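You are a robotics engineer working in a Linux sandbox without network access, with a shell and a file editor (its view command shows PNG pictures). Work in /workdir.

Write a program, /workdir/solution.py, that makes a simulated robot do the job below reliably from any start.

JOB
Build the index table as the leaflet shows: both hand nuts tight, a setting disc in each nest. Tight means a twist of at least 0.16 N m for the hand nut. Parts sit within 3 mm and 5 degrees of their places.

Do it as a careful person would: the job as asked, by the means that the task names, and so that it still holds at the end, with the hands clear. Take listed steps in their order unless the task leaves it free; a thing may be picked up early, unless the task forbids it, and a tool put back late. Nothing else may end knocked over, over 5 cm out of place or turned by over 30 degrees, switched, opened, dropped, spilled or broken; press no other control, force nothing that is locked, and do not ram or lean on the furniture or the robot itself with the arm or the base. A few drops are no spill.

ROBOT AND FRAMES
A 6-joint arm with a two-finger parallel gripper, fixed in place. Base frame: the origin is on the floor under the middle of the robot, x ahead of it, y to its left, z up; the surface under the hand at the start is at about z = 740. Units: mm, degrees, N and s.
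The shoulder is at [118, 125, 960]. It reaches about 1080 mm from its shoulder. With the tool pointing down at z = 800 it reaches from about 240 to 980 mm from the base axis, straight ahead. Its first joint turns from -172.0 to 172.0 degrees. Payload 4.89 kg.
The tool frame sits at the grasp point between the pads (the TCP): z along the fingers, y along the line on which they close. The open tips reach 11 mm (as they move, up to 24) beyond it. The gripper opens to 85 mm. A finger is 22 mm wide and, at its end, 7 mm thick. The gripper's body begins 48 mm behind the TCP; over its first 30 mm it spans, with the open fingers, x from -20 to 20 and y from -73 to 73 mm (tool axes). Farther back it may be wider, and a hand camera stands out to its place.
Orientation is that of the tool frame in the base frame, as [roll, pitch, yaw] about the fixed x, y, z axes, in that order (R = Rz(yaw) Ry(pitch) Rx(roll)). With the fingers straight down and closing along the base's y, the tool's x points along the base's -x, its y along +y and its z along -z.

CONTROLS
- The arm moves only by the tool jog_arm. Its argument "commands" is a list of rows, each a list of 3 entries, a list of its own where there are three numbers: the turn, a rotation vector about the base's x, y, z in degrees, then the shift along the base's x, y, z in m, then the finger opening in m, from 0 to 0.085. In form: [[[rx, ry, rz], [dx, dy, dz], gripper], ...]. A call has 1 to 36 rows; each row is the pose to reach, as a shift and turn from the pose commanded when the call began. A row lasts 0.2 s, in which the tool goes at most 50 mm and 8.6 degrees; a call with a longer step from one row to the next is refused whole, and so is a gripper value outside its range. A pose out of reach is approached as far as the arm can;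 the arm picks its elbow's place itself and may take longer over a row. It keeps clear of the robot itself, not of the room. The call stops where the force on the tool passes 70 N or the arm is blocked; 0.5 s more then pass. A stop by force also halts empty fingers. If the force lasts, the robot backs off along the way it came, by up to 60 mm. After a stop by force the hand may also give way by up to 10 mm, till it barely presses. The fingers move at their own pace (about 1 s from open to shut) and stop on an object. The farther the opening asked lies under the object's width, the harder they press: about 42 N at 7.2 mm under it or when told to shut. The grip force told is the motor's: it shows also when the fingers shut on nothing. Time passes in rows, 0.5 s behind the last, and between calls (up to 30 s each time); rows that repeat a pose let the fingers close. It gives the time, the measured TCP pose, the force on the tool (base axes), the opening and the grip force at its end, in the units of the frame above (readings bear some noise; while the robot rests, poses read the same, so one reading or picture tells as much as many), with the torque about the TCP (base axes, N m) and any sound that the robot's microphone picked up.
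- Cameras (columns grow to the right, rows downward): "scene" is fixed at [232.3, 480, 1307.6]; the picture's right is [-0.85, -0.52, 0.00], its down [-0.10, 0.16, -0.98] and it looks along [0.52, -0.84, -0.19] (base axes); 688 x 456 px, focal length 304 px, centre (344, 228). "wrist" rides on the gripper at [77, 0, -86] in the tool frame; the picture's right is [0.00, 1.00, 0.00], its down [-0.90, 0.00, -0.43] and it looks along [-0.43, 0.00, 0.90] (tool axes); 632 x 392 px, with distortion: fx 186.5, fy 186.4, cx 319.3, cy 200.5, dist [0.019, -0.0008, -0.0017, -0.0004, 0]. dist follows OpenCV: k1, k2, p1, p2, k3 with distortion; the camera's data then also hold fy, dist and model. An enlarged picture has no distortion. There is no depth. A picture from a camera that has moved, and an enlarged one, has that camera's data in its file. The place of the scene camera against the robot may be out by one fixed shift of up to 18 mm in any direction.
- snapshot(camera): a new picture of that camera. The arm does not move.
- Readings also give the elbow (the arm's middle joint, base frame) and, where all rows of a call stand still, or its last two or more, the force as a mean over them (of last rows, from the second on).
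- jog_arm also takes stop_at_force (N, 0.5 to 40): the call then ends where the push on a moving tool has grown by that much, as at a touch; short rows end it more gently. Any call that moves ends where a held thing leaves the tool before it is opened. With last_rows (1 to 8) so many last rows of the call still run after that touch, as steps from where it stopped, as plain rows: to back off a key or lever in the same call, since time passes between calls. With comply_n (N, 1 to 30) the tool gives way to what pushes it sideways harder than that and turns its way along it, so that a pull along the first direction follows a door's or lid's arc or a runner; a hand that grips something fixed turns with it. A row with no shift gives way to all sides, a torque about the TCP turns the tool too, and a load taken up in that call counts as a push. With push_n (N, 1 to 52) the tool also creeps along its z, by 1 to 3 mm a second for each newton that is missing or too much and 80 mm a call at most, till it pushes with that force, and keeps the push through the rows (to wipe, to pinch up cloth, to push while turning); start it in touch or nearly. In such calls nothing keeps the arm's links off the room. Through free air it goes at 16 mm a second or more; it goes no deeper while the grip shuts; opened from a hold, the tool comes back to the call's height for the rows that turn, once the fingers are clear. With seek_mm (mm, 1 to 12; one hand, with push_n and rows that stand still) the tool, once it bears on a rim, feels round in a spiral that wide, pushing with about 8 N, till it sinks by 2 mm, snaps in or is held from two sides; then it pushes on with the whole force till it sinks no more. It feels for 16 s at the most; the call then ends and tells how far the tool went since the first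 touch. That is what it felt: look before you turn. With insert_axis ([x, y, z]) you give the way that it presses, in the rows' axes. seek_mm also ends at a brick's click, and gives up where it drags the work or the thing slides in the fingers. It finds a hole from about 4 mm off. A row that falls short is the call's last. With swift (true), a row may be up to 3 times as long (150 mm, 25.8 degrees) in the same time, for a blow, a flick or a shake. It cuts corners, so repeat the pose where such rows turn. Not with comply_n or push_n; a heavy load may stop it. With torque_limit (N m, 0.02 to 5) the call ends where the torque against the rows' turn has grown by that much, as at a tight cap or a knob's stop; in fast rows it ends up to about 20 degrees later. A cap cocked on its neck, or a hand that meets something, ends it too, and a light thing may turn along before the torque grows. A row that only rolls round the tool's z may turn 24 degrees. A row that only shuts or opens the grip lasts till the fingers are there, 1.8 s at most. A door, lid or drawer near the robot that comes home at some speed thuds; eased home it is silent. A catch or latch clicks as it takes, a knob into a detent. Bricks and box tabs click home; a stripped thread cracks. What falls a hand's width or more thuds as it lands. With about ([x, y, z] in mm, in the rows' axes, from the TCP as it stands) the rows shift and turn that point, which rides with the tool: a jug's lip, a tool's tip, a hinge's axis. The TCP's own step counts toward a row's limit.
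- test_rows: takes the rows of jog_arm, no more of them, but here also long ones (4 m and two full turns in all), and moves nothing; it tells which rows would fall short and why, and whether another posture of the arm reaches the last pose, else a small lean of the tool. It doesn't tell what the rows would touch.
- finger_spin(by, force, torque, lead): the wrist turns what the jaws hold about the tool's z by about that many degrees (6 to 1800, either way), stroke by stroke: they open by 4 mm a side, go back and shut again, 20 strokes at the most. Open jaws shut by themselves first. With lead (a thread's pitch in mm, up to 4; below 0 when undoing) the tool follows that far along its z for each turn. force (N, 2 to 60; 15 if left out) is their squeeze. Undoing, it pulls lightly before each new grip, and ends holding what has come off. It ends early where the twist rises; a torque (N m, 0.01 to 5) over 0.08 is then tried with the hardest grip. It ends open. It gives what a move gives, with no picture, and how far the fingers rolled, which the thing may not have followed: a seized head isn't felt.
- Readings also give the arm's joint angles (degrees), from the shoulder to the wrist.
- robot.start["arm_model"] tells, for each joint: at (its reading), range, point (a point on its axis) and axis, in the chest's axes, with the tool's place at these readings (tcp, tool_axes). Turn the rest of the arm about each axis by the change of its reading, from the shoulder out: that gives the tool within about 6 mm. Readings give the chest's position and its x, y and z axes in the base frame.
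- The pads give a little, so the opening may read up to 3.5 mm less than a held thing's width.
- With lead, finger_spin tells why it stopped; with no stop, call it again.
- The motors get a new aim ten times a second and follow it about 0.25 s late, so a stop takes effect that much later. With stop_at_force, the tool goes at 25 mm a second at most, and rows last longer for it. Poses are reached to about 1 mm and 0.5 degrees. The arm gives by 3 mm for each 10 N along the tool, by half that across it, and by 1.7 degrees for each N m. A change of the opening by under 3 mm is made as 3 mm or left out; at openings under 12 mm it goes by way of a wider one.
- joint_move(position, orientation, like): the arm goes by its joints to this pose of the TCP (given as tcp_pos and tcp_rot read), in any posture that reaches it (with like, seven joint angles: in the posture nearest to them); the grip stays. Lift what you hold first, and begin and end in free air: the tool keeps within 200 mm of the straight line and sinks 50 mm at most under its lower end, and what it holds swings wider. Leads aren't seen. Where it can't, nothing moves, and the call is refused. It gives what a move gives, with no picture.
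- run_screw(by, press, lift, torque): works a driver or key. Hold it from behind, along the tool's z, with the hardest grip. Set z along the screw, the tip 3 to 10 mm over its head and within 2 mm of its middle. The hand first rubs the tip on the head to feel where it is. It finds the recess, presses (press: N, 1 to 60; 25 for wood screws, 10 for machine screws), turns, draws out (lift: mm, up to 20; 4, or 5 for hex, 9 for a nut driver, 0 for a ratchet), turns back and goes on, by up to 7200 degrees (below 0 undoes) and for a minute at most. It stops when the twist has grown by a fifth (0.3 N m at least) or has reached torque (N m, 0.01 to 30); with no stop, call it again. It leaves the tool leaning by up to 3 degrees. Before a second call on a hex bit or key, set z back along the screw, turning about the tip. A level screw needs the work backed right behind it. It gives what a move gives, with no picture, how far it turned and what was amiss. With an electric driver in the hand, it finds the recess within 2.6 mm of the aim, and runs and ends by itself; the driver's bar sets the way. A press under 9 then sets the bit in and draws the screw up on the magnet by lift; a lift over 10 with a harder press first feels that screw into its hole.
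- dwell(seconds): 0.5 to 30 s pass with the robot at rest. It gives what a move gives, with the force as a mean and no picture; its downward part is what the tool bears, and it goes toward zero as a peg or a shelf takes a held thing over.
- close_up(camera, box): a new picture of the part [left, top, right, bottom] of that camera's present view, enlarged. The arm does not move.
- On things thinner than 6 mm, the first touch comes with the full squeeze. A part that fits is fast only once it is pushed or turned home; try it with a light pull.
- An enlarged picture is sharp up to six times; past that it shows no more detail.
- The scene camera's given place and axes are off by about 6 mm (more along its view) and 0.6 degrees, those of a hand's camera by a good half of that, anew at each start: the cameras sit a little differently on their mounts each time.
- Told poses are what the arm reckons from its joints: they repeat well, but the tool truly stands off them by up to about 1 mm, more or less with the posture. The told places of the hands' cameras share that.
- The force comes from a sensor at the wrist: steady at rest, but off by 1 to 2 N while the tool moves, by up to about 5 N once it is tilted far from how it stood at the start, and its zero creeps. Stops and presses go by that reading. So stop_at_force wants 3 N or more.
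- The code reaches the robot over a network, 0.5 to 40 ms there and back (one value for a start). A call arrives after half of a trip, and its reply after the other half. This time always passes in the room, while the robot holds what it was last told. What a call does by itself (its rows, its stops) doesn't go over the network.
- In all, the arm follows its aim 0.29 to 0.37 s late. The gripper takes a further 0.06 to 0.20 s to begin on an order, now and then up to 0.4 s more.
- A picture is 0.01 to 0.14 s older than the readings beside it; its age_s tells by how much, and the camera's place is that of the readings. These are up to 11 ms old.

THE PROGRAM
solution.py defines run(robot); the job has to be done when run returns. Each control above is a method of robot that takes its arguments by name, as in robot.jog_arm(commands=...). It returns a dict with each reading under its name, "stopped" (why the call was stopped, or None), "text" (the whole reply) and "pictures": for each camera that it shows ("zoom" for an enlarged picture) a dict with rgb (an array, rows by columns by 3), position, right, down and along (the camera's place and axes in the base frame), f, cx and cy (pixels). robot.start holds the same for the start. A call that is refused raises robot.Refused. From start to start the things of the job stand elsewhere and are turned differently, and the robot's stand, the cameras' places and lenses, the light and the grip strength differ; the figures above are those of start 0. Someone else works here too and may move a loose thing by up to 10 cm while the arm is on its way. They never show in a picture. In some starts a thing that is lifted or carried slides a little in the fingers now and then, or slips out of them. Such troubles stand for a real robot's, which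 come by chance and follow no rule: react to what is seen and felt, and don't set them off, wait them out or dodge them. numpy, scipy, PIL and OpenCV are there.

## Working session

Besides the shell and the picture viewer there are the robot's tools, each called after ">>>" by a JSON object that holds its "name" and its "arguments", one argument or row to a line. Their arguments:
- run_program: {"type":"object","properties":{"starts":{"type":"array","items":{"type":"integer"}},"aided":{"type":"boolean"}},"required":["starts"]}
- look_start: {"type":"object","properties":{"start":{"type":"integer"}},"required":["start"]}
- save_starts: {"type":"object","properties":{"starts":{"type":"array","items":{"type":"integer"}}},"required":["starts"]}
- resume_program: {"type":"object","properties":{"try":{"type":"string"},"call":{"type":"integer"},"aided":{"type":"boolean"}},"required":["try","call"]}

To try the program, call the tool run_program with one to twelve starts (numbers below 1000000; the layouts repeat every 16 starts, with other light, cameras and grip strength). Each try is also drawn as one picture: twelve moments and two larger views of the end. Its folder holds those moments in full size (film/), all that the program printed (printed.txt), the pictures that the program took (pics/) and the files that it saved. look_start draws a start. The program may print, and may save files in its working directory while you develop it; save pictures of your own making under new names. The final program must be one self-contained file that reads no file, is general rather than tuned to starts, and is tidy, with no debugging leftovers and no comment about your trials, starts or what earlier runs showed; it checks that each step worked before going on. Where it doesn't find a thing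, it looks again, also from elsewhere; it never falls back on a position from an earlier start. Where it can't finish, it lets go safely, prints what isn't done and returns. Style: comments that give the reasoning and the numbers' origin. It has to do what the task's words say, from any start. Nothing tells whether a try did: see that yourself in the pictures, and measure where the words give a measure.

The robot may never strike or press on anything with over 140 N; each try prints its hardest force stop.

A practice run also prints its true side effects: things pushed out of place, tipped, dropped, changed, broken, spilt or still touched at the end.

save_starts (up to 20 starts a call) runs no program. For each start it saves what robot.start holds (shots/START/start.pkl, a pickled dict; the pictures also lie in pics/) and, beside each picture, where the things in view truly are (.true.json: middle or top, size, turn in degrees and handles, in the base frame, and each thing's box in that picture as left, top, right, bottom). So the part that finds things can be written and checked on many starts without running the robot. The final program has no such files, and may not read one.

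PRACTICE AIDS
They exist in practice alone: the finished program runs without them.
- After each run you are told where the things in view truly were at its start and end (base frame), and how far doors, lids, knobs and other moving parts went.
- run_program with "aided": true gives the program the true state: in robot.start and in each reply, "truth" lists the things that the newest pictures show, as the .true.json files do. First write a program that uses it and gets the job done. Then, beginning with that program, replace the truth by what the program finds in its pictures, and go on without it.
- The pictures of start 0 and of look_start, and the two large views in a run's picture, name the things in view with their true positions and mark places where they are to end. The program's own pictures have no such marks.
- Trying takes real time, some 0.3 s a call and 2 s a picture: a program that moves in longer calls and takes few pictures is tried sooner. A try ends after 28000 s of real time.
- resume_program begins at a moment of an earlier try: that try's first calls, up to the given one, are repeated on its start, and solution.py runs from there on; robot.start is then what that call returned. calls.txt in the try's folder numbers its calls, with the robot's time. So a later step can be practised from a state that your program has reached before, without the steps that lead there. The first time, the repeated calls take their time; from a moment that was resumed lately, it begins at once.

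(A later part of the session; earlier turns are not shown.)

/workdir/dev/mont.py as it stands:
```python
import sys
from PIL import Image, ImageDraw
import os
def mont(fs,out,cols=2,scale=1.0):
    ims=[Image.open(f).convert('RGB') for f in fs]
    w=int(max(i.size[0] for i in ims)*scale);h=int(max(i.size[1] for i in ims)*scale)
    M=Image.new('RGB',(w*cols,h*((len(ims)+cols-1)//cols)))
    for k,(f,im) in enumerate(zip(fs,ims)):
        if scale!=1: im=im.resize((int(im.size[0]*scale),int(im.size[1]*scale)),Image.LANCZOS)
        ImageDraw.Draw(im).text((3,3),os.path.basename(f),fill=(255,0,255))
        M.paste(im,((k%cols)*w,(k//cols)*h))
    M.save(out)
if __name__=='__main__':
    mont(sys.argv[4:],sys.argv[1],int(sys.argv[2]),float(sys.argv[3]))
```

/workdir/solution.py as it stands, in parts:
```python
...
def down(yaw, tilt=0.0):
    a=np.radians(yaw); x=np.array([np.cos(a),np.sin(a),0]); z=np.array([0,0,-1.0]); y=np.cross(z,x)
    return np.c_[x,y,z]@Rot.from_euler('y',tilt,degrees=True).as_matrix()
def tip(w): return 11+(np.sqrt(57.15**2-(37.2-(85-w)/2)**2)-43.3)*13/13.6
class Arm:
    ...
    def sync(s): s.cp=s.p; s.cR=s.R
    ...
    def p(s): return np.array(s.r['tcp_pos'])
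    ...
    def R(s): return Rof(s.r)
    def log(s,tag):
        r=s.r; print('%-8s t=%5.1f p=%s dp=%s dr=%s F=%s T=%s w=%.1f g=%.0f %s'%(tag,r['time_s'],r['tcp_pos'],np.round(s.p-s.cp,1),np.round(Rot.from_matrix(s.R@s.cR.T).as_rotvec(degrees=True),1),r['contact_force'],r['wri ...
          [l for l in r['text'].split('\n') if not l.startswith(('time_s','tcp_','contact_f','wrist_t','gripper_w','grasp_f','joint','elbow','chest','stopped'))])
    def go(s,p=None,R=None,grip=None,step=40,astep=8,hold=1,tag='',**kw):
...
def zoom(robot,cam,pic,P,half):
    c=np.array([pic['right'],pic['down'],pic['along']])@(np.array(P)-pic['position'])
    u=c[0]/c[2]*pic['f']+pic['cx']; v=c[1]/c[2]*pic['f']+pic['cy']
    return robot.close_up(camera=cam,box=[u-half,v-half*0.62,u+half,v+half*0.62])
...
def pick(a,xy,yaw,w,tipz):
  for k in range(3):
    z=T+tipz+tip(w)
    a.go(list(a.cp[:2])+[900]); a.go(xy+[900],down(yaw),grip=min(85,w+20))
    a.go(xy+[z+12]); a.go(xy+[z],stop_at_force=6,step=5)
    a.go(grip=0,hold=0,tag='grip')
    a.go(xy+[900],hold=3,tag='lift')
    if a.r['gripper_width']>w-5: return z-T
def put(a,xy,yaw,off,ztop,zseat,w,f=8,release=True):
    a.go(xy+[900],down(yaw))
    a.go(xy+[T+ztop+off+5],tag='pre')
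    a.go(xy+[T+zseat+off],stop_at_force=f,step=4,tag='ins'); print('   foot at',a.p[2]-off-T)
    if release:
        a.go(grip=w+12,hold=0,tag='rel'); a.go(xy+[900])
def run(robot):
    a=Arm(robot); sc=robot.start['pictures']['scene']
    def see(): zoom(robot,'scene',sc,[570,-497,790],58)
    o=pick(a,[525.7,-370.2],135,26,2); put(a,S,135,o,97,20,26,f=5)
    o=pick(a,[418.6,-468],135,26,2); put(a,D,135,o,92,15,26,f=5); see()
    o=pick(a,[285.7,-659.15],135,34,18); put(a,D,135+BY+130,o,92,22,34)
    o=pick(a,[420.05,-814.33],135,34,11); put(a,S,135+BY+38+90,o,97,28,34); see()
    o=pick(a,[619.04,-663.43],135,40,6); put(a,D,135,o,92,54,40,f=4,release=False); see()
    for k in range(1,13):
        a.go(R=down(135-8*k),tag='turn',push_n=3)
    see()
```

>>> {"name": "run_program", "arguments": {
  "starts": [0]
}}

```text
start 0: the program ran to its end; ended at 112 s after 69 calls; force stops 0; side effects: it pulley is still touched; picture: runs/010_start0/film.png
truly, at the start (base frame, mm): bed plate middle [569.0, -499.0, 788.0], turned -135.0 degrees; short bush middle [418.0, -468.0, 745.0], turned -4.0 degrees; tall bush middle [525.0, -370.0, 748.0], turned 145.0 degrees; driver wheel middle [278.0, -668.0, 759.0], turned -130.0 degrees; star wheel middle [420.0, -814.0, 755.0], turned -38.0 degrees; toothed pulley middle [619.0, -663.0, 750.0], turned -164.0 degrees; dial plate middle [714.0, -206.0, 753.0], turned -17.0 degrees; disc nest middle [924.0, -320.0, 748.0], turned -65.0 degrees; setting disc middle [179.0, -769.0, 746.0], turned 38.0 degrees; disc nest middle [909.0, -84.0, 748.0], turned -22.0 degrees; setting disc middle [461.0, -954.0, 746.0], turned 161.0 degrees; disc nest middle [949.0, -184.0, 748.0], turned -151.0 degrees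; setting disc middle [205.0, -879.0, 746.0], turned -129.0 degrees; disc nest middle [937.0, -499.0, 748.0], turned -10.0 degrees; setting disc middle [361.0, -943.0, 746.0], turned 30.0 degrees; hand nut middle [459.0, -420.0, 750.0], turned 65.0 degrees
truly, at the end (base frame, mm): bed plate middle [569.0, -499.0, 788.0], turned -135.0 degrees; driver wheel middle [523.0, -536.0, 786.0], turned -168.0 degrees; star wheel middle [608.0, -460.0, 788.0], turned -45.0 degrees; toothed pulley middle [534.0, -534.0, 810.0], turned 100.0 degrees; dial plate middle [714.0, -206.0, 753.0], turned -17.0 degrees; disc nest middle [924.0, -320.0, 748.0], turned -65.0 degrees; disc nest middle [909.0, -84.0, 748.0], turned -22.0 degrees; setting disc middle [461.0, -954.0, 746.0], turned 161.0 degrees; disc nest middle [949.0, -184.0, 748.0], turned -151.0 degrees; disc nest middle [937.0, -499.0, 748.0], turned -10.0 degrees; setting disc middle [361.0, -943.0, 746.0], turned 30.0 degrees; hand nut middle [459.0, -420.0, 750.0], turned 65.0 degrees; hand nut middle [777.0, -494.0, 750.0], turned -157.0 degrees; leaflet middle [754.0, -765.0, 873.0], turned -139.0 degrees
 -460.1, 814.5] dp=[-0.  -0.2  0. ] dr=[-0.   0.   0.1] F=[0.1, 0.4, -0.1] T=[-0.07, 0.02, -0.01] w=46.3 g=0  ['mean force: [-0.03, 0.29, -0.29]']
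grip     t= 90.9 p=[619.4, -663.9, 768.8] dp=[ 0.4 -0.5  0.1] dr=[ 0.  -0.   0.1] F=[0.2, 0.4, 0.2] T=[-0.04, 0.02, 0.0] w=40.1 g=41  ['mean force: [0.11, 0.21, 0.22]']
lift     t= 93.0 p=[619.4, -663.6, 900.0] dp=[ 0.4 -0.2  0. ] dr=[ 0.  -0.   0.1] F=[-0.1, 0.5, -0.7] T=[-0.09, 0.0, -0.03] w=40.1 g=41  ['mean force: [-0.17, 0.51, -0.27]']
pre      t= 95.7 p=[533.8, -534.3, 865.9] dp=[-0.1 -0.2  0.2] dr=[ 0.  -0.   0.1] F=[0.1, 0.2, -0.5] T=[-0.01, 0.02, 0.0] w=40.1 g=40  []
ins      t= 98.2 p=[534.1, -534.5, 835.1] dp=[ 0.2 -0.4  0. ] dr=[ 0.  -0.   0.1] F=[0.3, 0.2, 0.8] T=[-0.04, 0.01, 0.0] w=40.1 g=41 stopped in row 10: the force on the tool []
   foot at 66.39909623218739
turn     t= 99.3 p=[534.2, -534.6, 835.1] dp=[ 0.3 -0.5  0. ] dr=[-0.1 -0.1  0.2] F=[0.1, 0.0, 2.6] T=[-0.08, 0.01, 0.02] w=40.1 g=40  []
turn     t=100.5 p=[534.6, -534.8, 835.1] dp=[ 0.4 -0.2  0. ] dr=[0.1 0.2 0. ] F=[0.8, 0.3, 2.7] T=[-0.16, -0.04, 0.01] w=40.1 g=41  []
turn     t=101.6 p=[534.2, -534.6, 835.1] dp=[-0.4  0.2  0. ] dr=[-0.1  0.2  0.1] F=[0.2, -0.5, 2.7] T=[-0.06, 0.01, 0.01] w=40.1 g=41  []
turn     t=102.7 p=[534.1, -534.7, 835.2] dp=[-0.1 -0.1  0.1] dr=[ 0.1 -0.2  0.1] F=[0.0, 0.2, 0.6] T=[-0.05, -0.01, 0.0] w=40.1 g=40  []
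turn     t=103.7 p=[534.1, -535.0, 835.2] dp=[ 0.  -0.3  0. ] dr=[ 0.  -0.1  0.3] F=[0.1, -0.4, 2.4] T=[-0.06, 0.07, 0.0] w=40.1 g=41  []
turn     t=105.0 p=[534.1, -534.7, 835.1] dp=[ 0.   0.3 -0.1] dr=[-0.3  0.1  0.3] F=[-1.3, -1.5, 2.6] T=[-0.1, 0.07, 0.01] w=40.1 g=41  []
turn     t=106.0 p=[533.9, -534.9, 834.4] dp=[-0.2 -0.2 -0.7] dr=[-0.2 -0.1  0.2] F=[-2.6, -1.0, 1.9] T=[-0.1, 0.07, -0.01] w=40.1 g=41  []
turn     t=107.1 p=[533.9, -534.7, 833.1] dp=[ 0.   0.2 -1.3] dr=[-0.1 -0.2  0.3] F=[-2.7, -1.1, 0.0] T=[-0.12, 0.04, 0.05] w=40.1 g=40  []
turn     t=108.2 p=[533.6, -535.1, 831.5] dp=[-0.3 -0.4 -1.6] dr=[-0.1 -0.   0.2] F=[-3.1, -1.5, 0.8] T=[-0.08, 0.13, 0.04] w=40.1 g=41  []
turn     t=109.2 p=[533.6, -534.8, 830.9] dp=[ 0.   0.3 -0.6] dr=[-0.2  0.   0.4] F=[-2.8, -0.9, 0.5] T=[-0.07, 0.08, 0.05] w=40.1 g=41  []
turn     t=110.3 p=[533.5, -534.7, 829.6] dp=[-0.1  0.1 -1.3] dr=[-0.1  0.1  0.1] F=[-3.1, -0.6, 1.0] T=[-0.1, 0.1, 0.04] w=40.1 g=41  []
turn     t=111.5 p=[533.1, -534.6, 828.8] dp=[-0.4  0.1 -0.8] dr=[-0.1 -0.1  0.1] F=[-3.1, -1.0, 0.8] T=[-0.09, 0.09, 0.05] w=40.1 g=40  []
```

```bash
cd /workdir && R=$(ls -d runs/* | tail -1); cat $R/printed.txt | cut -c1-190 | grep -v ^pre; tail -16 $R/calls.txt | tr '\n' ';'; python3 dev/mont.py pics/a.png 2 1 $R/pics/*zoom.png
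```

```text
grip     t=  8.7 p=[525.8, -369.9, 765.9] dp=[ 0.1  0.3 -0.1] dr=[-0.1  0.1 -0.1] F=[0.3, 0.0, 0.3] T=[0.0, 0.04, -0.01] w=25.7 g=42  ['mean force: [0.24, 0.19, 0.24]']
lift     t= 10.8 p=[525.4, -369.7, 900.1] dp=[-0.3  0.5  0.1] dr=[-0.1  0.1 -0.1] F=[0.0, -0.1, -0.1] T=[0.03, 0.01, -0.01] w=25.7 g=42  ['mean force: [-0.32, -0.08, -0.07]']
ins      t= 18.6 p=[608.1, -459.5, 788.8] dp=[-0.3  0.4  0. ] dr=[-0.1  0.1 -0.1] F=[-0.1, 0.4, 0.2] T=[-0.05, 0.01, 0.01] w=25.7 g=42 stopped in row 22: the force on the tool []
   foot at 22.75913814627677
rel      t= 20.1 p=[608.1, -459.5, 788.8] dp=[-0.3  0.4  0. ] dr=[-0.1  0.1 -0.1] F=[0.0, 0.1, 0.1] T=[-0.03, 0.0, 0.01] w=38.4 g=0  ['mean force: [0.06, 0.2, 0.31]']
grip     t= 29.0 p=[418.1, -467.9, 765.7] dp=[-0.5  0.1 -0.3] dr=[-0.1  0.1 -0.1] F=[0.0, 0.0, 0.4] T=[-0.02, 0.01, 0.01] w=25.2 g=42  ['mean force: [0.02, 0.06, 0.35]']
lift     t= 31.1 p=[418.0, -467.5, 899.6] dp=[-0.6  0.5 -0.4] dr=[-0.1  0.1 -0.1] F=[-0.2, 0.5, -0.8] T=[-0.06, -0.04, -0.01] w=25.2 g=42  ['mean force: [-0.11, 0.71, -0.27]']
ins      t= 38.8 p=[534.0, -534.0, 783.9] dp=[0.1 0.1 0. ] dr=[-0.1  0.1 -0.1] F=[0.0, 0.4, 0.3] T=[-0.04, 0.02, -0.01] w=24.7 g=42 stopped in row 22: the force on the tool []
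   foot at 17.85913814627679
rel      t= 40.1 p=[534.0, -534.0, 783.9] dp=[0.1 0.1 0. ] dr=[-0.1  0.1 -0.1] F=[0.2, 0.3, 0.1] T=[-0.05, 0.04, 0.0] w=37.9 g=0  ['mean force: [0.13, 0.29, 0.21]']
grip     t= 49.3 p=[285.7, -658.9, 781.0] dp=[ 0.   0.2 -0.4] dr=[-0.1  0.1 -0.1] F=[0.0, 0.5, -0.2] T=[-0.31, 0.24, -0.05] w=33.6 g=42  ['mean force: [-0.03, 0.21, 0.17]']
lift     t= 51.1 p=[286.3, -659.1, 899.8] dp=[ 0.6  0.  -0.2] dr=[-0.1  0.1 -0.1] F=[0.2, 0.3, -5.1] T=[-0.06, 0.04, 0.0] w=33.6 g=42  ['mean force: [0.08, 0.79, -4.42]']
ins      t= 59.0 p=[534.0, -534.3, 808.2] dp=[ 0.1 -0.2  0. ] dr=[ 0.1 -0.   0.1] F=[-0.3, 0.3, -2.7] T=[-0.12, 0.01, -0.01] w=33.6 g=42 stopped in row 20: the force on the tool []
   foot at 26.818083649703567
rel      t= 60.2 p=[534.0, -534.3, 808.2] dp=[ 0.1 -0.2  0. ] dr=[ 0.1 -0.   0.1] F=[-0.2, 0.6, 0.0] T=[-0.09, -0.01, 0.0] w=46.3 g=0  ['mean force: [-0.16, 0.62, -0.53]']
grip     t= 69.6 p=[419.7, -814.4, 774.8] dp=[-0.4 -0.1  0.4] dr=[0.2 0.1 0.1] F=[-0.2, -0.3, 0.2] T=[0.03, -0.07, -0.02] w=33.1 g=42  ['mean force: [-0.02, 0.33, 0.38]']
lift     t= 71.6 p=[420.1, -814.9, 899.9] dp=[ 0.1 -0.6 -0.1] dr=[0.3 0.  0.1] F=[0.1, 0.2, -2.4] T=[-0.04, 0.01, -0.01] w=33.1 g=41  ['mean force: [0.17, 0.5, -1.97]']
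ins      t= 80.0 p=[608.4, -460.1, 814.5] dp=[-0.  -0.2  0. ] dr=[ 0.  -0.   0.6] F=[-0.6, 0.2, -1.0] T=[-0.08, -0.02, 0.24] w=32.9 g=42 stopped in row 19: the force on the tool []
   foot at 40.11808364970352
rel      t= 81.3 p=[608.4, -460.1, 814.5] dp=[-0.  -0.2  0. ] dr=[-0.   0.   0.1] F=[0.1, 0.4, -0.1] T=[-0.07, 0.02, -0.01] w=46.3 g=0  ['mean force: [-0.03, 0.29, -0.29]']
grip     t= 90.9 p=[619.4, -663.9, 768.8] dp=[ 0.4 -0.5  0.1] dr=[ 0.  -0.   0.1] F=[0.2, 0.4, 0.2] T=[-0.04, 0.02, 0.0] w=40.1 g=41  ['mean force: [0.11, 0.21, 0.22]']
lift     t= 93.0 p=[619.4, -663.6, 900.0] dp=[ 0.4 -0.2  0. ] dr=[ 0.  -0.   0.1] F=[-0.1, 0.5, -0.7] T=[-0.09, 0.0, -0.03] w=40.1 g=41  ['mean force: [-0.17, 0.51, -0.27]']
ins      t= 98.2 p=[534.1, -534.5, 835.1] dp=[ 0.2 -0.4  0. ] dr=[ 0.  -0.   0.1] F=[0.3, 0.2, 0.8] T=[-0.04, 0.01, 0.0] w=40.1 g=41 stopped in row 10: the force on the tool []
   foot at 66.39909623218739
turn     t= 99.3 p=[534.2, -534.6, 835.1] dp=[ 0.3 -0.5  0. ] dr=[-0.1 -0.1  0.2] F=[0.1, 0.0, 2.6] T=[-0.08, 0.01, 0.02] w=40.1 g=40  []
turn     t=100.5 p=[534.6, -534.8, 835.1] dp=[ 0.4 -0.2  0. ] dr=[0.1 0.2 0. ] F=[0.8, 0.3, 2.7] T=[-0.16, -0.04, 0.01] w=40.1 g=41  []
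turn     t=101.6 p=[534.2, -534.6, 835.1] dp=[-0.4  0.2  0. ] dr=[-0.1  0.2  0.1] F=[0.2, -0.5, 2.7] T=[-0.06, 0.01, 0.01] w=40.1 g=41  []
turn     t=102.7 p=[534.1, -534.7, 835.2] dp=[-0.1 -0.1  0.1] dr=[ 0.1 -0.2  0.1] F=[0.0, 0.2, 0.6] T=[-0.05, -0.01, 0.0] w=40.1 g=40  []
turn     t=103.7 p=[534.1, -535.0, 835.2] dp=[ 0.  -0.3  0. ] dr=[ 0.  -0.1  0.3] F=[0.1, -0.4, 2.4] T=[-0.06, 0.07, 0.0] w=40.1 g=41  []
turn     t=105.0 p=[534.1, -534.7, 835.1] dp=[ 0.   0.3 -0.1] dr=[-0.3  0.1  0.3] F=[-1.3, -1.5, 2.6] T=[-0.1, 0.07, 0.01] w=40.1 g=41  []
turn     t=106.0 p=[533.9, -534.9, 834.4] dp=[-0.2 -0.2 -0.7] dr=[-0.2 -0.1  0.2] F=[-2.6, -1.0, 1.9] T=[-0.1, 0.07, -0.01] w=40.1 g=41  []
turn     t=107.1 p=[533.9, -534.7, 833.1] dp=[ 0.   0.2 -1.3] dr=[-0.1 -0.2  0.3] F=[-2.7, -1.1, 0.0] T=[-0.12, 0.04, 0.05] w=40.1 g=40  []
turn     t=108.2 p=[533.6, -535.1, 831.5] dp=[-0.3 -0.4 -1.6] dr=[-0.1 -0.   0.2] F=[-3.1, -1.5, 0.8] T=[-0.08, 0.13, 0.04] w=40.1 g=41  []
turn     t=109.2 p=[533.6, -534.8, 830.9] dp=[ 0.   0.3 -0.6] dr=[-0.2  0.   0.4] F=[-2.8, -0.9, 0.5] T=[-0.07, 0.08, 0.05] w=40.1 g=41  []
turn     t=110.3 p=[533.5, -534.7, 829.6] dp=[-0.1  0.1 -1.3] dr=[-0.1  0.1  0.1] F=[-3.1, -0.6, 1.0] T=[-0.1, 0.1, 0.04] w=40.1 g=41  []
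turn     t=111.5 p=[533.1, -534.6, 828.8] dp=[-0.4  0.1 -0.8] dr=[-0.1 -0.1  0.1] F=[-3.1, -1.0, 0.8] T=[-0.09, 0.09, 0.05] w=40.1 g=40  []
54 95.7 s jog_arm;55 98.2 s jog_arm;56 98.2 s close_up;57 99.3 s jog_arm;58 100.5 s jog_arm;59 101.6 s jog_arm;60 102.7 s jog_arm;61 103.7 s jog_arm;62 105.0 s jog_arm;63 106.0 s jog_arm;64 107.1 s jog_arm;65 108.2 s jog_arm;66 109.2 s jog_arm;67 110.3 s jog_arm;68 111.5 s jog_arm;69 111.6 s close_up;
```

View /workdir/pics/a.png

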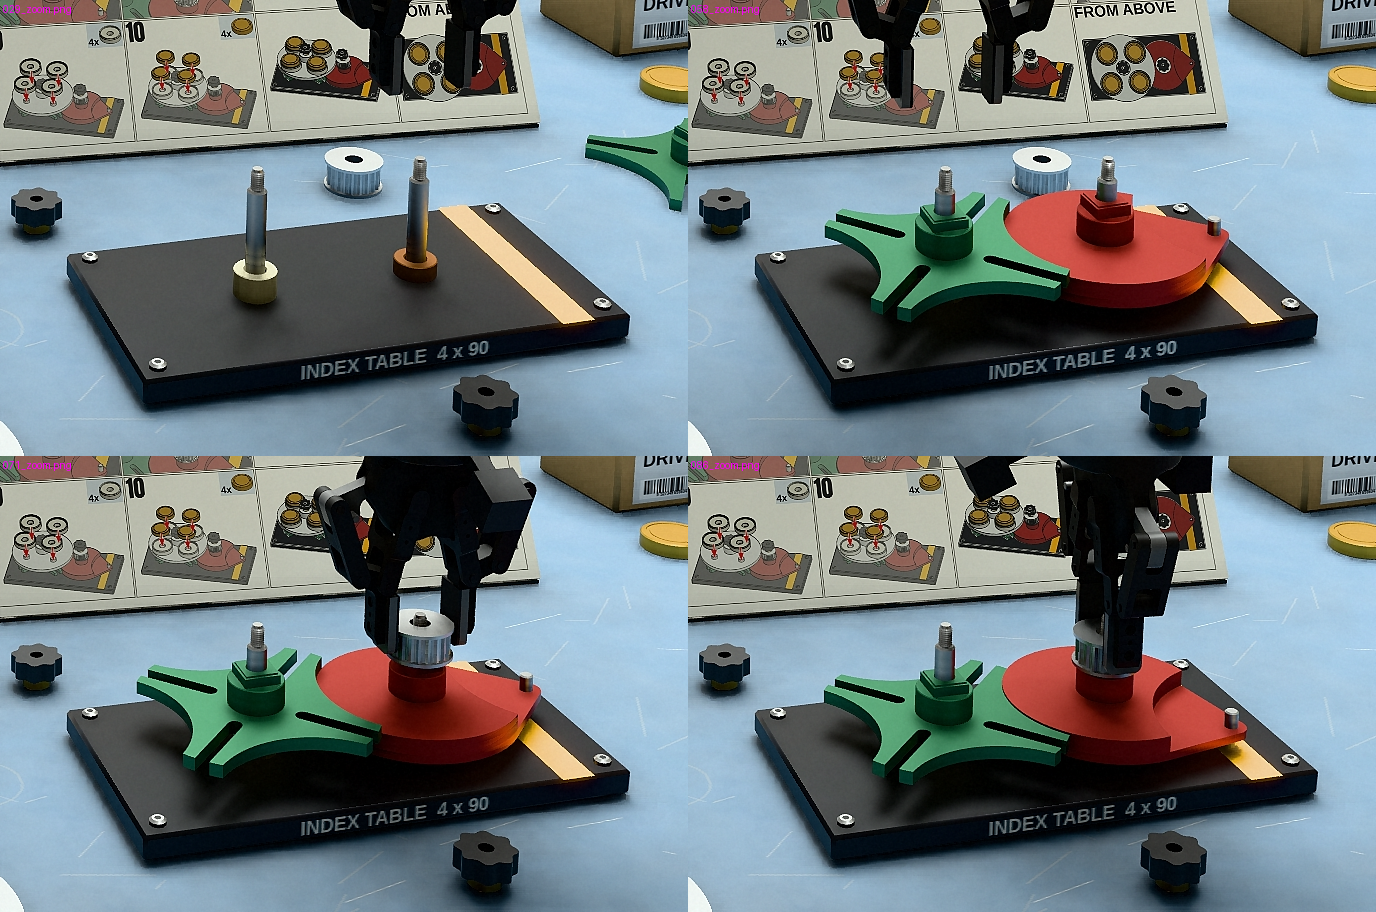

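```bash
cd /workdir && python3 - <<'EOF'
s=open('solution.py').read()
s=s[:s.index('def run(')]
s+='''
SC={'position': np.array([ 232.3,  480. , 1307.6]), 'right': np.array([-0.8512, -0.5248,  0.    ]), 'down': np.array([-0.0971,  0.1575, -0.9827]), 'along': np.array([ 0.5158, -0.8365, -0.1851]), 'f': 303.6, 'cx': 344.0, 'cy': 228.0}
def spin(a,**kw):
    a.r=a.robot.finger_spin(**kw); a.sync(); a.grip=a.r['gripper_width']/1000; a.log('spin'); print({k:v for k,v in a.r.items() if k not in('text','pictures','joint angles','elbow','chest axes','chest position')})
def run(robot):
    a=Arm(robot); a.grip=0
    def see(): zoom(robot,'scene',SC,[570,-497,790],58)
    o=6+tip(40)
    a.go(D+[a.p[2]],down(39+34),astep=4,tag='back')
    a.go(D+[T+54+o],stop_at_force=6,step=2,tag='seat'); print('foot',a.p[2]-T-o)
    a.go(grip=52); a.go(D+[900]); see()
    o=pick(a,[458.8,-420.0],65+22.5+45,32,9)
    put(a,D,135,o,92,80,32,f=4,release=False); see()
    spin(a,by=360,lead=1.25,torque=0.25); see()
    spin(a,by=1800,lead=1.25,torque=0.25); see()
    spin(a,by=1800,lead=1.25,torque=0.25); see()
    spin(a,by=1800,lead=1.25,torque=0.25); see()
'''
open('solution.py','w').write(s)
EOF
```

```text
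(no output)
```

>>> {"name": "resume_program", "arguments": {
  "try": "010_start0",
  "call": 68
}}

```text
start 0: the program ran to its end; ended at 308 s after 23 calls; force stops 0; side effects: none; picture: runs/011_start0/film.png
truly, at the start (base frame, mm): bed plate middle [569.0, -499.0, 788.0], turned -135.0 degrees; short bush middle [418.0, -468.0, 745.0], turned -4.0 degrees; tall bush middle [525.0, -370.0, 748.0], turned 145.0 degrees; driver wheel middle [278.0, -668.0, 759.0], turned -130.0 degrees; star wheel middle [420.0, -814.0, 755.0], turned -38.0 degrees; toothed pulley middle [619.0, -663.0, 750.0], turned -164.0 degrees; dial plate middle [714.0, -206.0, 753.0], turned -17.0 degrees; disc nest middle [924.0, -320.0, 748.0], turned -65.0 degrees; setting disc middle [179.0, -769.0, 746.0], turned 38.0 degrees; disc nest middle [909.0, -84.0, 748.0], turned -22.0 degrees; setting disc middle [461.0, -954.0, 746.0], turned 161.0 degrees; disc nest middle [949.0, -184.0, 748.0], turned -151.0 degrees; setting disc middle [205.0, -879.0, 746.0], turned -129.0 degrees; disc nest middle [937.0, -499.0, 748.0], turned -10.0 degrees; setting disc middle [361.0, -943.0, 746.0], turned 30.0 degrees; hand nut middle [459.0, -420.0, 750.0], turned 65.0 degrees
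truly, at the end (base frame, mm): bed plate middle [569.0, -499.0, 788.0], turned -135.0 degrees; driver wheel middle [526.0, -541.0, 786.0], turned -138.0 degrees; star wheel middle [608.0, -460.0, 788.0], turned -45.0 degrees; toothed pulley middle [534.0, -534.0, 808.0], turned 132.0 degrees; dial plate middle [714.0, -206.0, 753.0], turned -17.0 degrees; disc nest middle [924.0, -320.0, 748.0], turned -65.0 degrees; disc nest middle [909.0, -84.0, 748.0], turned -22.0 degrees; setting disc middle [461.0, -954.0, 746.0], turned 161.0 degrees; disc nest middle [949.0, -184.0, 748.0], turned -151.0 degrees; disc nest middle [937.0, -499.0, 748.0], turned -10.0 degrees; hand nut middle [534.0, -534.0, 829.0], turned 69.0 degrees; hand nut middle [777.0, -494.0, 750.0], turned -157.0 degrees; leaflet middle [754.0, -765.0, 873.0], turned -139.0 degrees
e: [-0.03, 0.68, -0.18]']
pre      t=130.8 p=[535.1, -533.3, 869.3] dp=[ 1.2  0.8 -0.3] dr=[0.1 0.2 0.1] F=[0.0, 0.3, -0.3] T=[-0.05, 0.0, 0.0] w=31.9 g=42  []
ins      t=132.4 p=[533.8, -534.1, 859.0] dp=[-0.1 -0.   0. ] dr=[0.1 0.2 0.1] F=[-0.3, 0.0, 0.2] T=[-0.06, 0.03, 0.0] w=31.9 g=42 stopped in row 5: the force on the tool  []
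   foot at 86.42704183910166
spin     t=163.1 p=[533.8, -534.1, 858.3] dp=[0. 0. 0.] dr=[0. 0. 0.] F=[0.3, 0.0, 0.0] T=[-0.02, 0.04, 0.01] w=48.0 g=0  ['mean force: [0.42, 0.19, -0.05]', 'fingers rolled: 360.0', 'strokes: 4']
{'stopped': None, 'time_s': 163.1, 'tcp_pos': [533.8, -534.1, 858.3], 'tcp_rot': [-179.9, -0.3, 135.2], 'contact_force': [0.3, 0.0, 0.0], 'mean force': [0.42, 0.19, -0.05], 'wrist_torque': [-0.02, 0.04, 0.01], 'gripper_width': 48.0, 'grasp_force': 0.1, 'fingers rolled': 360.0, 'strokes': 4}
spin     t=231.9 p=[533.9, -534.4, 856.0] dp=[0. 0. 0.] dr=[0. 0. 0.] F=[0.3, 0.6, -0.3] T=[-0.09, 0.05, 0.0] w=47.5 g=0  ['mean force: [0.23, 0.55, -0.35]', 'fingers rolled: 1070.0', 'strokes: 7']
{'stopped': None, 'time_s': 231.9, 'tcp_pos': [533.9, -534.4, 856.0], 'tcp_rot': [-179.1, -0.2, -34.3], 'contact_force': [0.3, 0.6, -0.3], 'mean force': [0.23, 0.55, -0.35], 'wrist_torque': [-0.09, 0.05, 0.0], 'gripper_width': 47.5, 'grasp_force': 0.2, 'fingers rolled': 1070.0, 'strokes': 7}
spin     t=294.8 p=[532.8, -534.3, 854.2] dp=[0. 0. 0.] dr=[0. 0. 0.] F=[-0.2, 0.5, -0.2] T=[-0.08, -0.02, 0.01] w=47.5 g=0 the twist at the wrist rose to the torqu ['mean force: [0.05, 0.47, -0.32]', 'fingers rolled: 665.0', 'strokes: 6']
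{'stopped': 'the twist at the wrist rose to the torque asked for', 'time_s': 294.8, 'tcp_pos': [532.8, -534.3, 854.2], 'tcp_rot': [179.6, -0.8, 26.0], 'contact_force': [-0.2, 0.5, -0.2], 'mean force': [0.05, 0.47, -0.32], 'wrist_torque': [-0.08, -0.02, 0.01], 'gripper_width': 47.5, 'grasp_force': 0.1, 'fingers rolled': 665.0, 'strokes': 6}
spin     t=308.0 p=[532.9, -534.2, 854.3] dp=[0. 0. 0.] dr=[0. 0. 0.] F=[0.1, 0.2, -0.2] T=[-0.05, 0.01, 0.01] w=47.5 g=0 the twist at the wrist rose to the torqu ['mean force: [0.19, 0.48, -0.28]', 'fingers rolled: 0.0', 'strokes: 2']
{'stopped': 'the twist at the wrist rose to the torque asked for', 'time_s': 308.0, 'tcp_pos': [532.9, -534.2, 854.3], 'tcp_rot': [179.7, -0.8, 23.9], 'contact_force': [0.1, 0.2, -0.2], 'mean force': [0.19, 0.48, -0.28], 'wrist_torque': [-0.05, 0.01, 0.01], 'gripper_width': 47.5, 'grasp_force': 0.0, 'fingers rolled': 0.0, 'strokes': 2}
```

```bash
cd /workdir && R=$(ls -d runs/* | tail -1); echo $R; cat $R/printed.txt | cut -c1-490 | grep -v ^pre; tail -12 $R/calls.txt | tr '\n' ';'; python3 dev/mont.py pics/a.png 2 1 $(ls $R/pics/*zoom.png | tail -6)
```

```text
runs/011_start0
back     t=114.2 p=[533.7, -534.5, 828.3] dp=[-0.2 -0.4 -0.5] dr=[-0.2  0.1 -0.1] F=[-2.9, -1.1, -0.3] T=[-0.08, 0.06, -0.01] w=40.1 g=40  []
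seat     t=115.4 p=[533.8, -534.6, 826.9] dp=[-0.1 -0.5  0. ] dr=[-0.2  0.1 -0.1] F=[-3.0, -1.3, -0.3] T=[-0.11, 0.01, 0.0] w=40.1 g=40 stopped in row 4: the force on the tool  []
foot 58.199096232187344
grip     t=126.1 p=[459.6, -419.4, 772.4] dp=[ 0.8  0.6 -0.2] dr=[ 0.1 -0.1 -0. ] F=[-0.1, 0.5, 0.3] T=[-0.07, -0.01, 0.0] w=31.9 g=42  ['mean force: [-0.05, 0.28, 0.17]']
lift     t=128.1 p=[459.4, -419.1, 899.3] dp=[ 0.6  0.9 -0.7] dr=[ 0.1 -0.1  0. ] F=[0.0, 0.4, -0.6] T=[-0.08, 0.02, -0.03] w=31.9 g=42  ['mean force: [-0.03, 0.68, -0.18]']
ins      t=132.4 p=[533.8, -534.1, 859.0] dp=[-0.1 -0.   0. ] dr=[0.1 0.2 0.1] F=[-0.3, 0.0, 0.2] T=[-0.06, 0.03, 0.0] w=31.9 g=42 stopped in row 5: the force on the tool  []
   foot at 86.42704183910166
spin     t=163.1 p=[533.8, -534.1, 858.3] dp=[0. 0. 0.] dr=[0. 0. 0.] F=[0.3, 0.0, 0.0] T=[-0.02, 0.04, 0.01] w=48.0 g=0  ['mean force: [0.42, 0.19, -0.05]', 'fingers rolled: 360.0', 'strokes: 4']
{'stopped': None, 'time_s': 163.1, 'tcp_pos': [533.8, -534.1, 858.3], 'tcp_rot': [-179.9, -0.3, 135.2], 'contact_force': [0.3, 0.0, 0.0], 'mean force': [0.42, 0.19, -0.05], 'wrist_torque': [-0.02, 0.04, 0.01], 'gripper_width': 48.0, 'grasp_force': 0.1, 'fingers rolled': 360.0, 'strokes': 4}
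spin     t=231.9 p=[533.9, -534.4, 856.0] dp=[0. 0. 0.] dr=[0. 0. 0.] F=[0.3, 0.6, -0.3] T=[-0.09, 0.05, 0.0] w=47.5 g=0  ['mean force: [0.23, 0.55, -0.35]', 'fingers rolled: 1070.0', 'strokes: 7']
{'stopped': None, 'time_s': 231.9, 'tcp_pos': [533.9, -534.4, 856.0], 'tcp_rot': [-179.1, -0.2, -34.3], 'contact_force': [0.3, 0.6, -0.3], 'mean force': [0.23, 0.55, -0.35], 'wrist_torque': [-0.09, 0.05, 0.0], 'gripper_width': 47.5, 'grasp_force': 0.2, 'fingers rolled': 1070.0, 'strokes': 7}
spin     t=294.8 p=[532.8, -534.3, 854.2] dp=[0. 0. 0.] dr=[0. 0. 0.] F=[-0.2, 0.5, -0.2] T=[-0.08, -0.02, 0.01] w=47.5 g=0 the twist at the wrist rose to the torqu ['mean force: [0.05, 0.47, -0.32]', 'fingers rolled: 665.0', 'strokes: 6']
{'stopped': 'the twist at the wrist rose to the torque asked for', 'time_s': 294.8, 'tcp_pos': [532.8, -534.3, 854.2], 'tcp_rot': [179.6, -0.8, 26.0], 'contact_force': [-0.2, 0.5, -0.2], 'mean force': [0.05, 0.47, -0.32], 'wrist_torque': [-0.08, -0.02, 0.01], 'gripper_width': 47.5, 'grasp_force': 0.1, 'fingers rolled': 665.0, 'strokes': 6}
spin     t=308.0 p=[532.9, -534.2, 854.3] dp=[0. 0. 0.] dr=[0. 0. 0.] F=[0.1, 0.2, -0.2] T=[-0.05, 0.01, 0.01] w=47.5 g=0 the twist at the wrist rose to the torqu ['mean force: [0.19, 0.48, -0.28]', 'fingers rolled: 0.0', 'strokes: 2']
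{'stopped': 'the twist at the wrist rose to the torque asked for', 'time_s': 308.0, 'tcp_pos': [532.9, -534.2, 854.3], 'tcp_rot': [179.7, -0.8, 23.9], 'contact_force': [0.1, 0.2, -0.2], 'mean force': [0.19, 0.48, -0.28], 'wrist_torque': [-0.05, 0.01, 0.01], 'gripper_width': 47.5, 'grasp_force': 0.0, 'fingers rolled': 0.0, 'strokes': 2}
80 129.8 s jog_arm;81 130.8 s jog_arm;82 132.4 s jog_arm;83 132.4 s close_up;84 163.1 s finger_spin;85 163.1 s close_up;86 231.9 s finger_spin;87 231.9 s close_up;88 294.8 s finger_spin;89 294.8 s close_up;90 308.0 s finger_spin;91 308.0 s close_up;
```

View /workdir/pics/a.png

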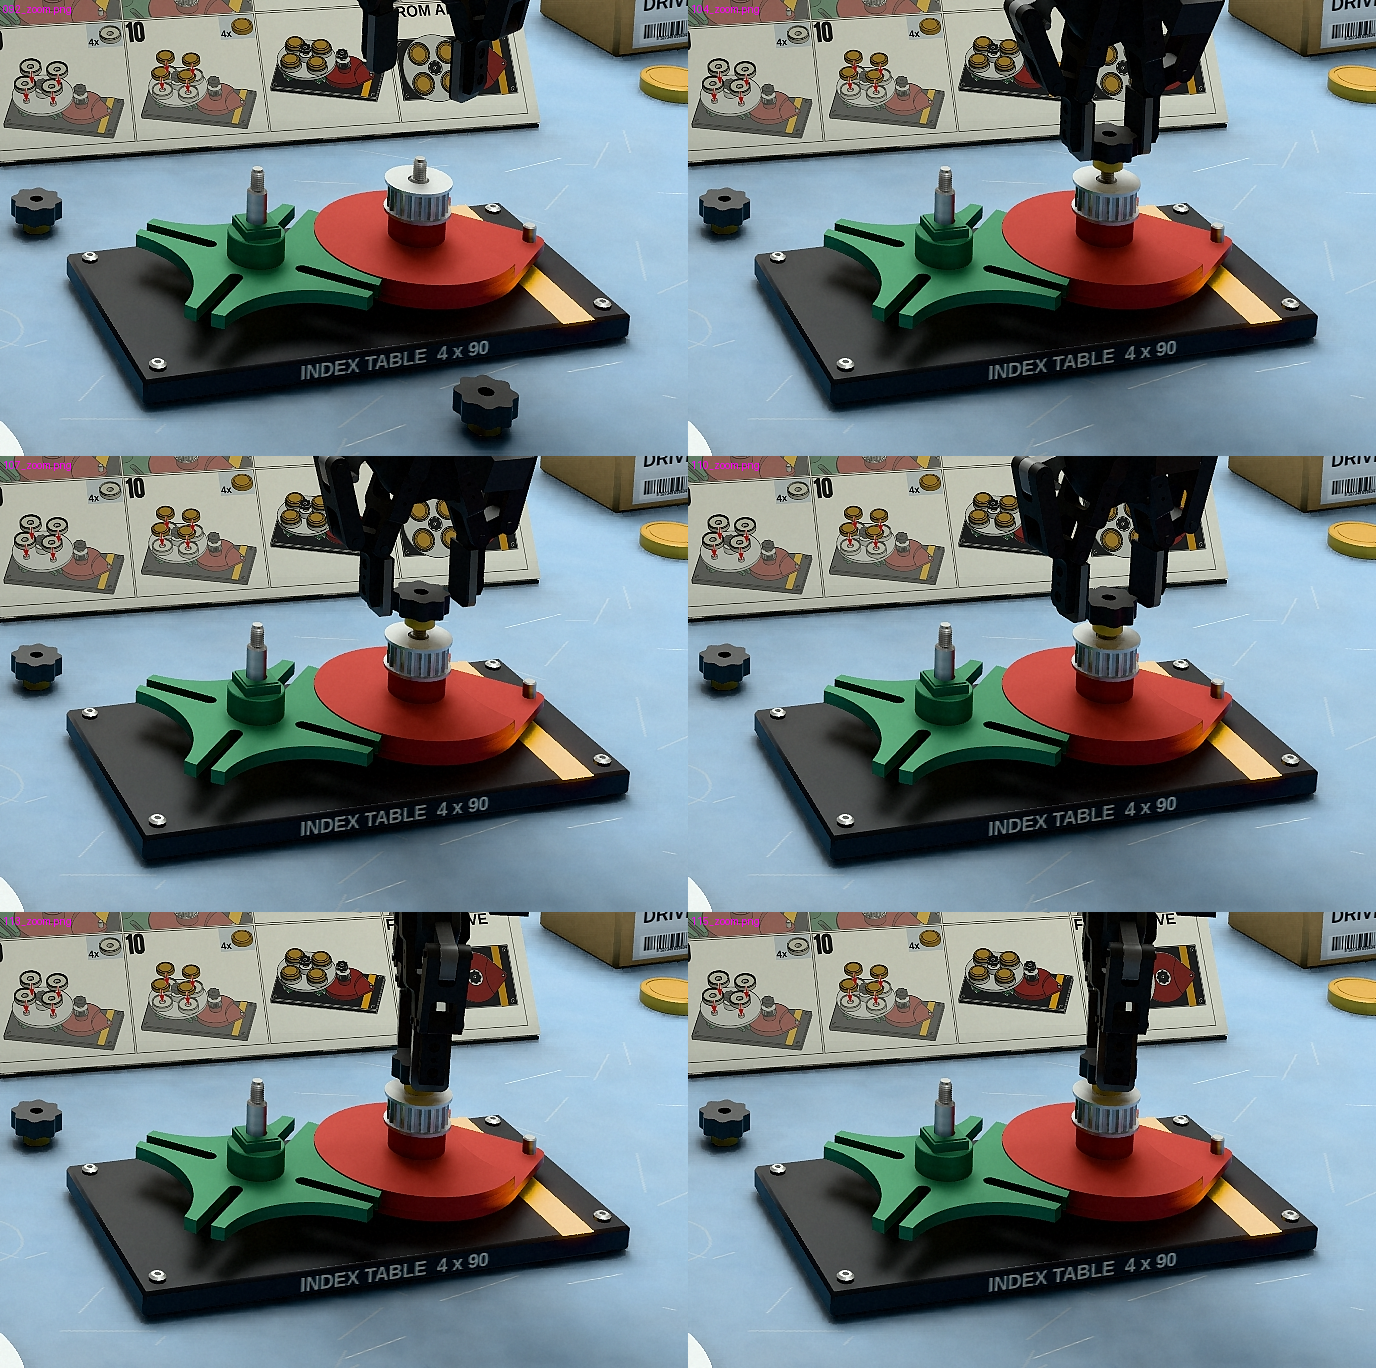

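```bash
cd /workdir && python3 - <<'EOF'
s=open('solution.py').read()
s=s[:s.index('def run(')]
s+='''
def run(robot):
    a=Arm(robot); a.grip=0.048
    def see(): zoom(robot,'scene',SC,[570,-497,790],58)
    a.go(D+[930])
    o=pick(a,[714.1,-206.3],135,35,11); a.go([714,-206,930]); a.go(S+[930]); put(a,S,135+BY+17+90,o,97,52,35,f=8); see()
    o=pick(a,[777,-494],-157+22.5+270,32,9)
    put(a,S,270,o,97,85,32,f=4,release=False); see()
    for k in range(11):
        a.go(S+[a.cp[2]-0.47],down(135),astep=23,hold=0,tag='s1',torque_limit=0.1)
        if a.r['stopped']: break
        a.go(S+[a.cp[2]-0.47],down(0),astep=23,hold=0,tag='s2',torque_limit=0.1)
        if a.r['stopped']: break
        a.go(grip=44,hold=0); a.go(R=down(135),astep=23,hold=0); a.go(R=down(270),astep=23,hold=0); a.go(grip=0,hold=0,tag='regrip')
    see()
    y=np.degrees(np.arctan2(a.R[1,0],a.R[0,0]))
    for k in range(1,8):
        a.go(R=down(y-2*k),hold=2,tag='tight')
        if abs(a.r['wrist_torque'][2])>0.28: break
    a.go(grip=44,hold=0,tag='open'); a.go(S+[930]); see()
    for k,(n,d) in enumerate([([909,-84],[179,-769]),([924,-320],[205,-879])]):
        b=BY+45-90*k; P=list(np.array(S)+52.5*np.array([np.cos(np.radians(b)),np.sin(np.radians(b))]))
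        o=pick(a,n,170,57,2); a.go(n+[930]);  a.go(P+[930]); put(a,P,b+180 if k==0 else b+360,o,72,60,57,f=8); see()
        o=pick(a,d,135,50,5.5); a.go(d+[930]);  a.go(P+[930]); put(a,P,b+180 if k==0 else b+360,o,80,72,50,f=8); see()
'''
open('solution.py','w').write(s)
EOF
```

```text
(no output)
```

>>> {"name": "resume_program", "arguments": {
  "try": "011_start0",
  "call": 90
}}

```text
start 0: the program crashed; ended at 535 s after 131 calls; force stops 0; side effects: none; picture: runs/012_start0/film.png
truly, at the start (base frame, mm): bed plate middle [569.0, -499.0, 788.0], turned -135.0 degrees; short bush middle [418.0, -468.0, 745.0], turned -4.0 degrees; tall bush middle [525.0, -370.0, 748.0], turned 145.0 degrees; driver wheel middle [278.0, -668.0, 759.0], turned -130.0 degrees; star wheel middle [420.0, -814.0, 755.0], turned -38.0 degrees; toothed pulley middle [619.0, -663.0, 750.0], turned -164.0 degrees; dial plate middle [714.0, -206.0, 753.0], turned -17.0 degrees; disc nest middle [924.0, -320.0, 748.0], turned -65.0 degrees; setting disc middle [179.0, -769.0, 746.0], turned 38.0 degrees; disc nest middle [909.0, -84.0, 748.0], turned -22.0 degrees; setting disc middle [461.0, -954.0, 746.0], turned 161.0 degrees; disc nest middle [949.0, -184.0, 748.0], turned -151.0 degrees; setting disc middle [205.0, -879.0, 746.0], turned -129.0 degrees; disc nest middle [937.0, -499.0, 748.0], turned -10.0 degrees; setting disc middle [361.0, -943.0, 746.0], turned 30.0 degrees; hand nut middle [459.0, -420.0, 750.0], turned 65.0 degrees
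truly, at the end (base frame, mm): 
9.7 g=41  ['mean force: [0.05, 0.16, -0.03]']
lift     t=486.6 p=[179.3, -769.8, 899.7] dp=[ 0.3 -0.8 -0.3] dr=[0.2 0.1 1. ] F=[0.0, 0.2, -0.9] T=[-0.02, 0.0, -0.01] w=49.7 g=40  ['mean force: [-0.01, 0.2, -0.84]']
pre      t=494.4 p=[608.8, -512.9, 851.3] dp=[ 0.5 -0.5 -0.4] dr=[ 0.3 -0.1  1. ] F=[0.1, 0.2, -0.9] T=[-0.03, 0.01, 0.0] w=49.7 g=40  []
ins      t=496.1 p=[609.0, -513.6, 843.3] dp=[ 0.7 -1.2  0. ] dr=[ 0.2 -0.1  1. ] F=[0.4, 0.0, 0.3] T=[-0.06, 0.05, 0.01] w=49.7 g=40 stopped in row 5: the force on the tool  []
   foot at 76.60920117795388
rel      t=497.3 p=[609.0, -513.6, 843.3] dp=[ 0.7 -1.2  0. ] dr=[ 0.2 -0.1  1. ] F=[0.2, 0.1, 0.0] T=[-0.01, 0.04, 0.01] w=61.9 g=0  ['mean force: [0.24, 0.1, 0.07]']
grip     t=507.7 p=[905.1, -331.8, 779.5] dp=[-18.9 -11.8   9.6] dr=[-0.2 -0.5 -3.6] F=[0.3, 2.5, 17.4] T=[0.07, 0.2, -0.02] w=0.0 g=32  ['mean force: [0.09, 2.11, 14.04]']
lift     t=508.9 p=[903.8, -332.0, 859.1] dp=[-20.2 -12.    0. ] dr=[-0.3 -0.4 -3.6] F=[-0.2, 0.5, -0.7] T=[-0.08, -0.03, 0.01] w=0.0 g=31 stopped in row 3: the held thing left th []
grip     t=517.6 p=[903.9, -332.0, 762.5] dp=[-20.1 -12.    0.7] dr=[-0.2 -0.4 -3.6] F=[0.1, 0.1, -0.1] T=[-0.03, 0.01, 0.02] w=54.5 g=40  ['mean force: [0.06, 0.27, 0.03]']
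lift     t=519.5 p=[904.1, -332.1, 899.7] dp=[-19.9 -12.1   0. ] dr=[-0.1 -0.5 -3.5] F=[0.1, 0.4, -0.5] T=[-0.07, 0.0, 0.01] w=0.0 g=22 stopped in row 6: the held thing left th ['mean force: [-0.48, 0.67, -0.01]']
grip     t=527.6 p=[903.7, -332.1, 764.0] dp=[-20.3 -12.1   2.2] dr=[-0.1 -0.5 -3.5] F=[-0.3, 0.8, 4.4] T=[-0.04, 0.08, -0.01] w=0.0 g=31  ['mean force: [-0.16, 0.66, 2.41]']
lift     t=529.6 p=[903.6, -332.3, 899.9] dp=[-20.4 -12.3  -0.1] dr=[-0.1 -0.5 -3.5] F=[0.1, 0.5, -0.3] T=[-0.09, 0.01, -0.01] w=0.0 g=31  ['mean force: [-0.49, 0.62, 0.19]']
Traceback (most recent call last):
  File "solution.py", line 81, in run
    o=pick(a,n,170,57,2); a.go(n+[930]);  a.go(P+[930]); put(a,P,b+180 if k==0 else b+360,o,72,60,57,f=8); see()
                                                         ~~~^^^^^^^^^^^^^^^^^^^^^^^^^^^^^^^^^^^^^^^^^^^^^
  File "solution.py", line 51, in put
    a.go(xy+[T+ztop+off+5],tag='pre')
             ~~~~~~^~~~
TypeError: unsupported operand type(s) for +: 'float' and 'NoneType'
```

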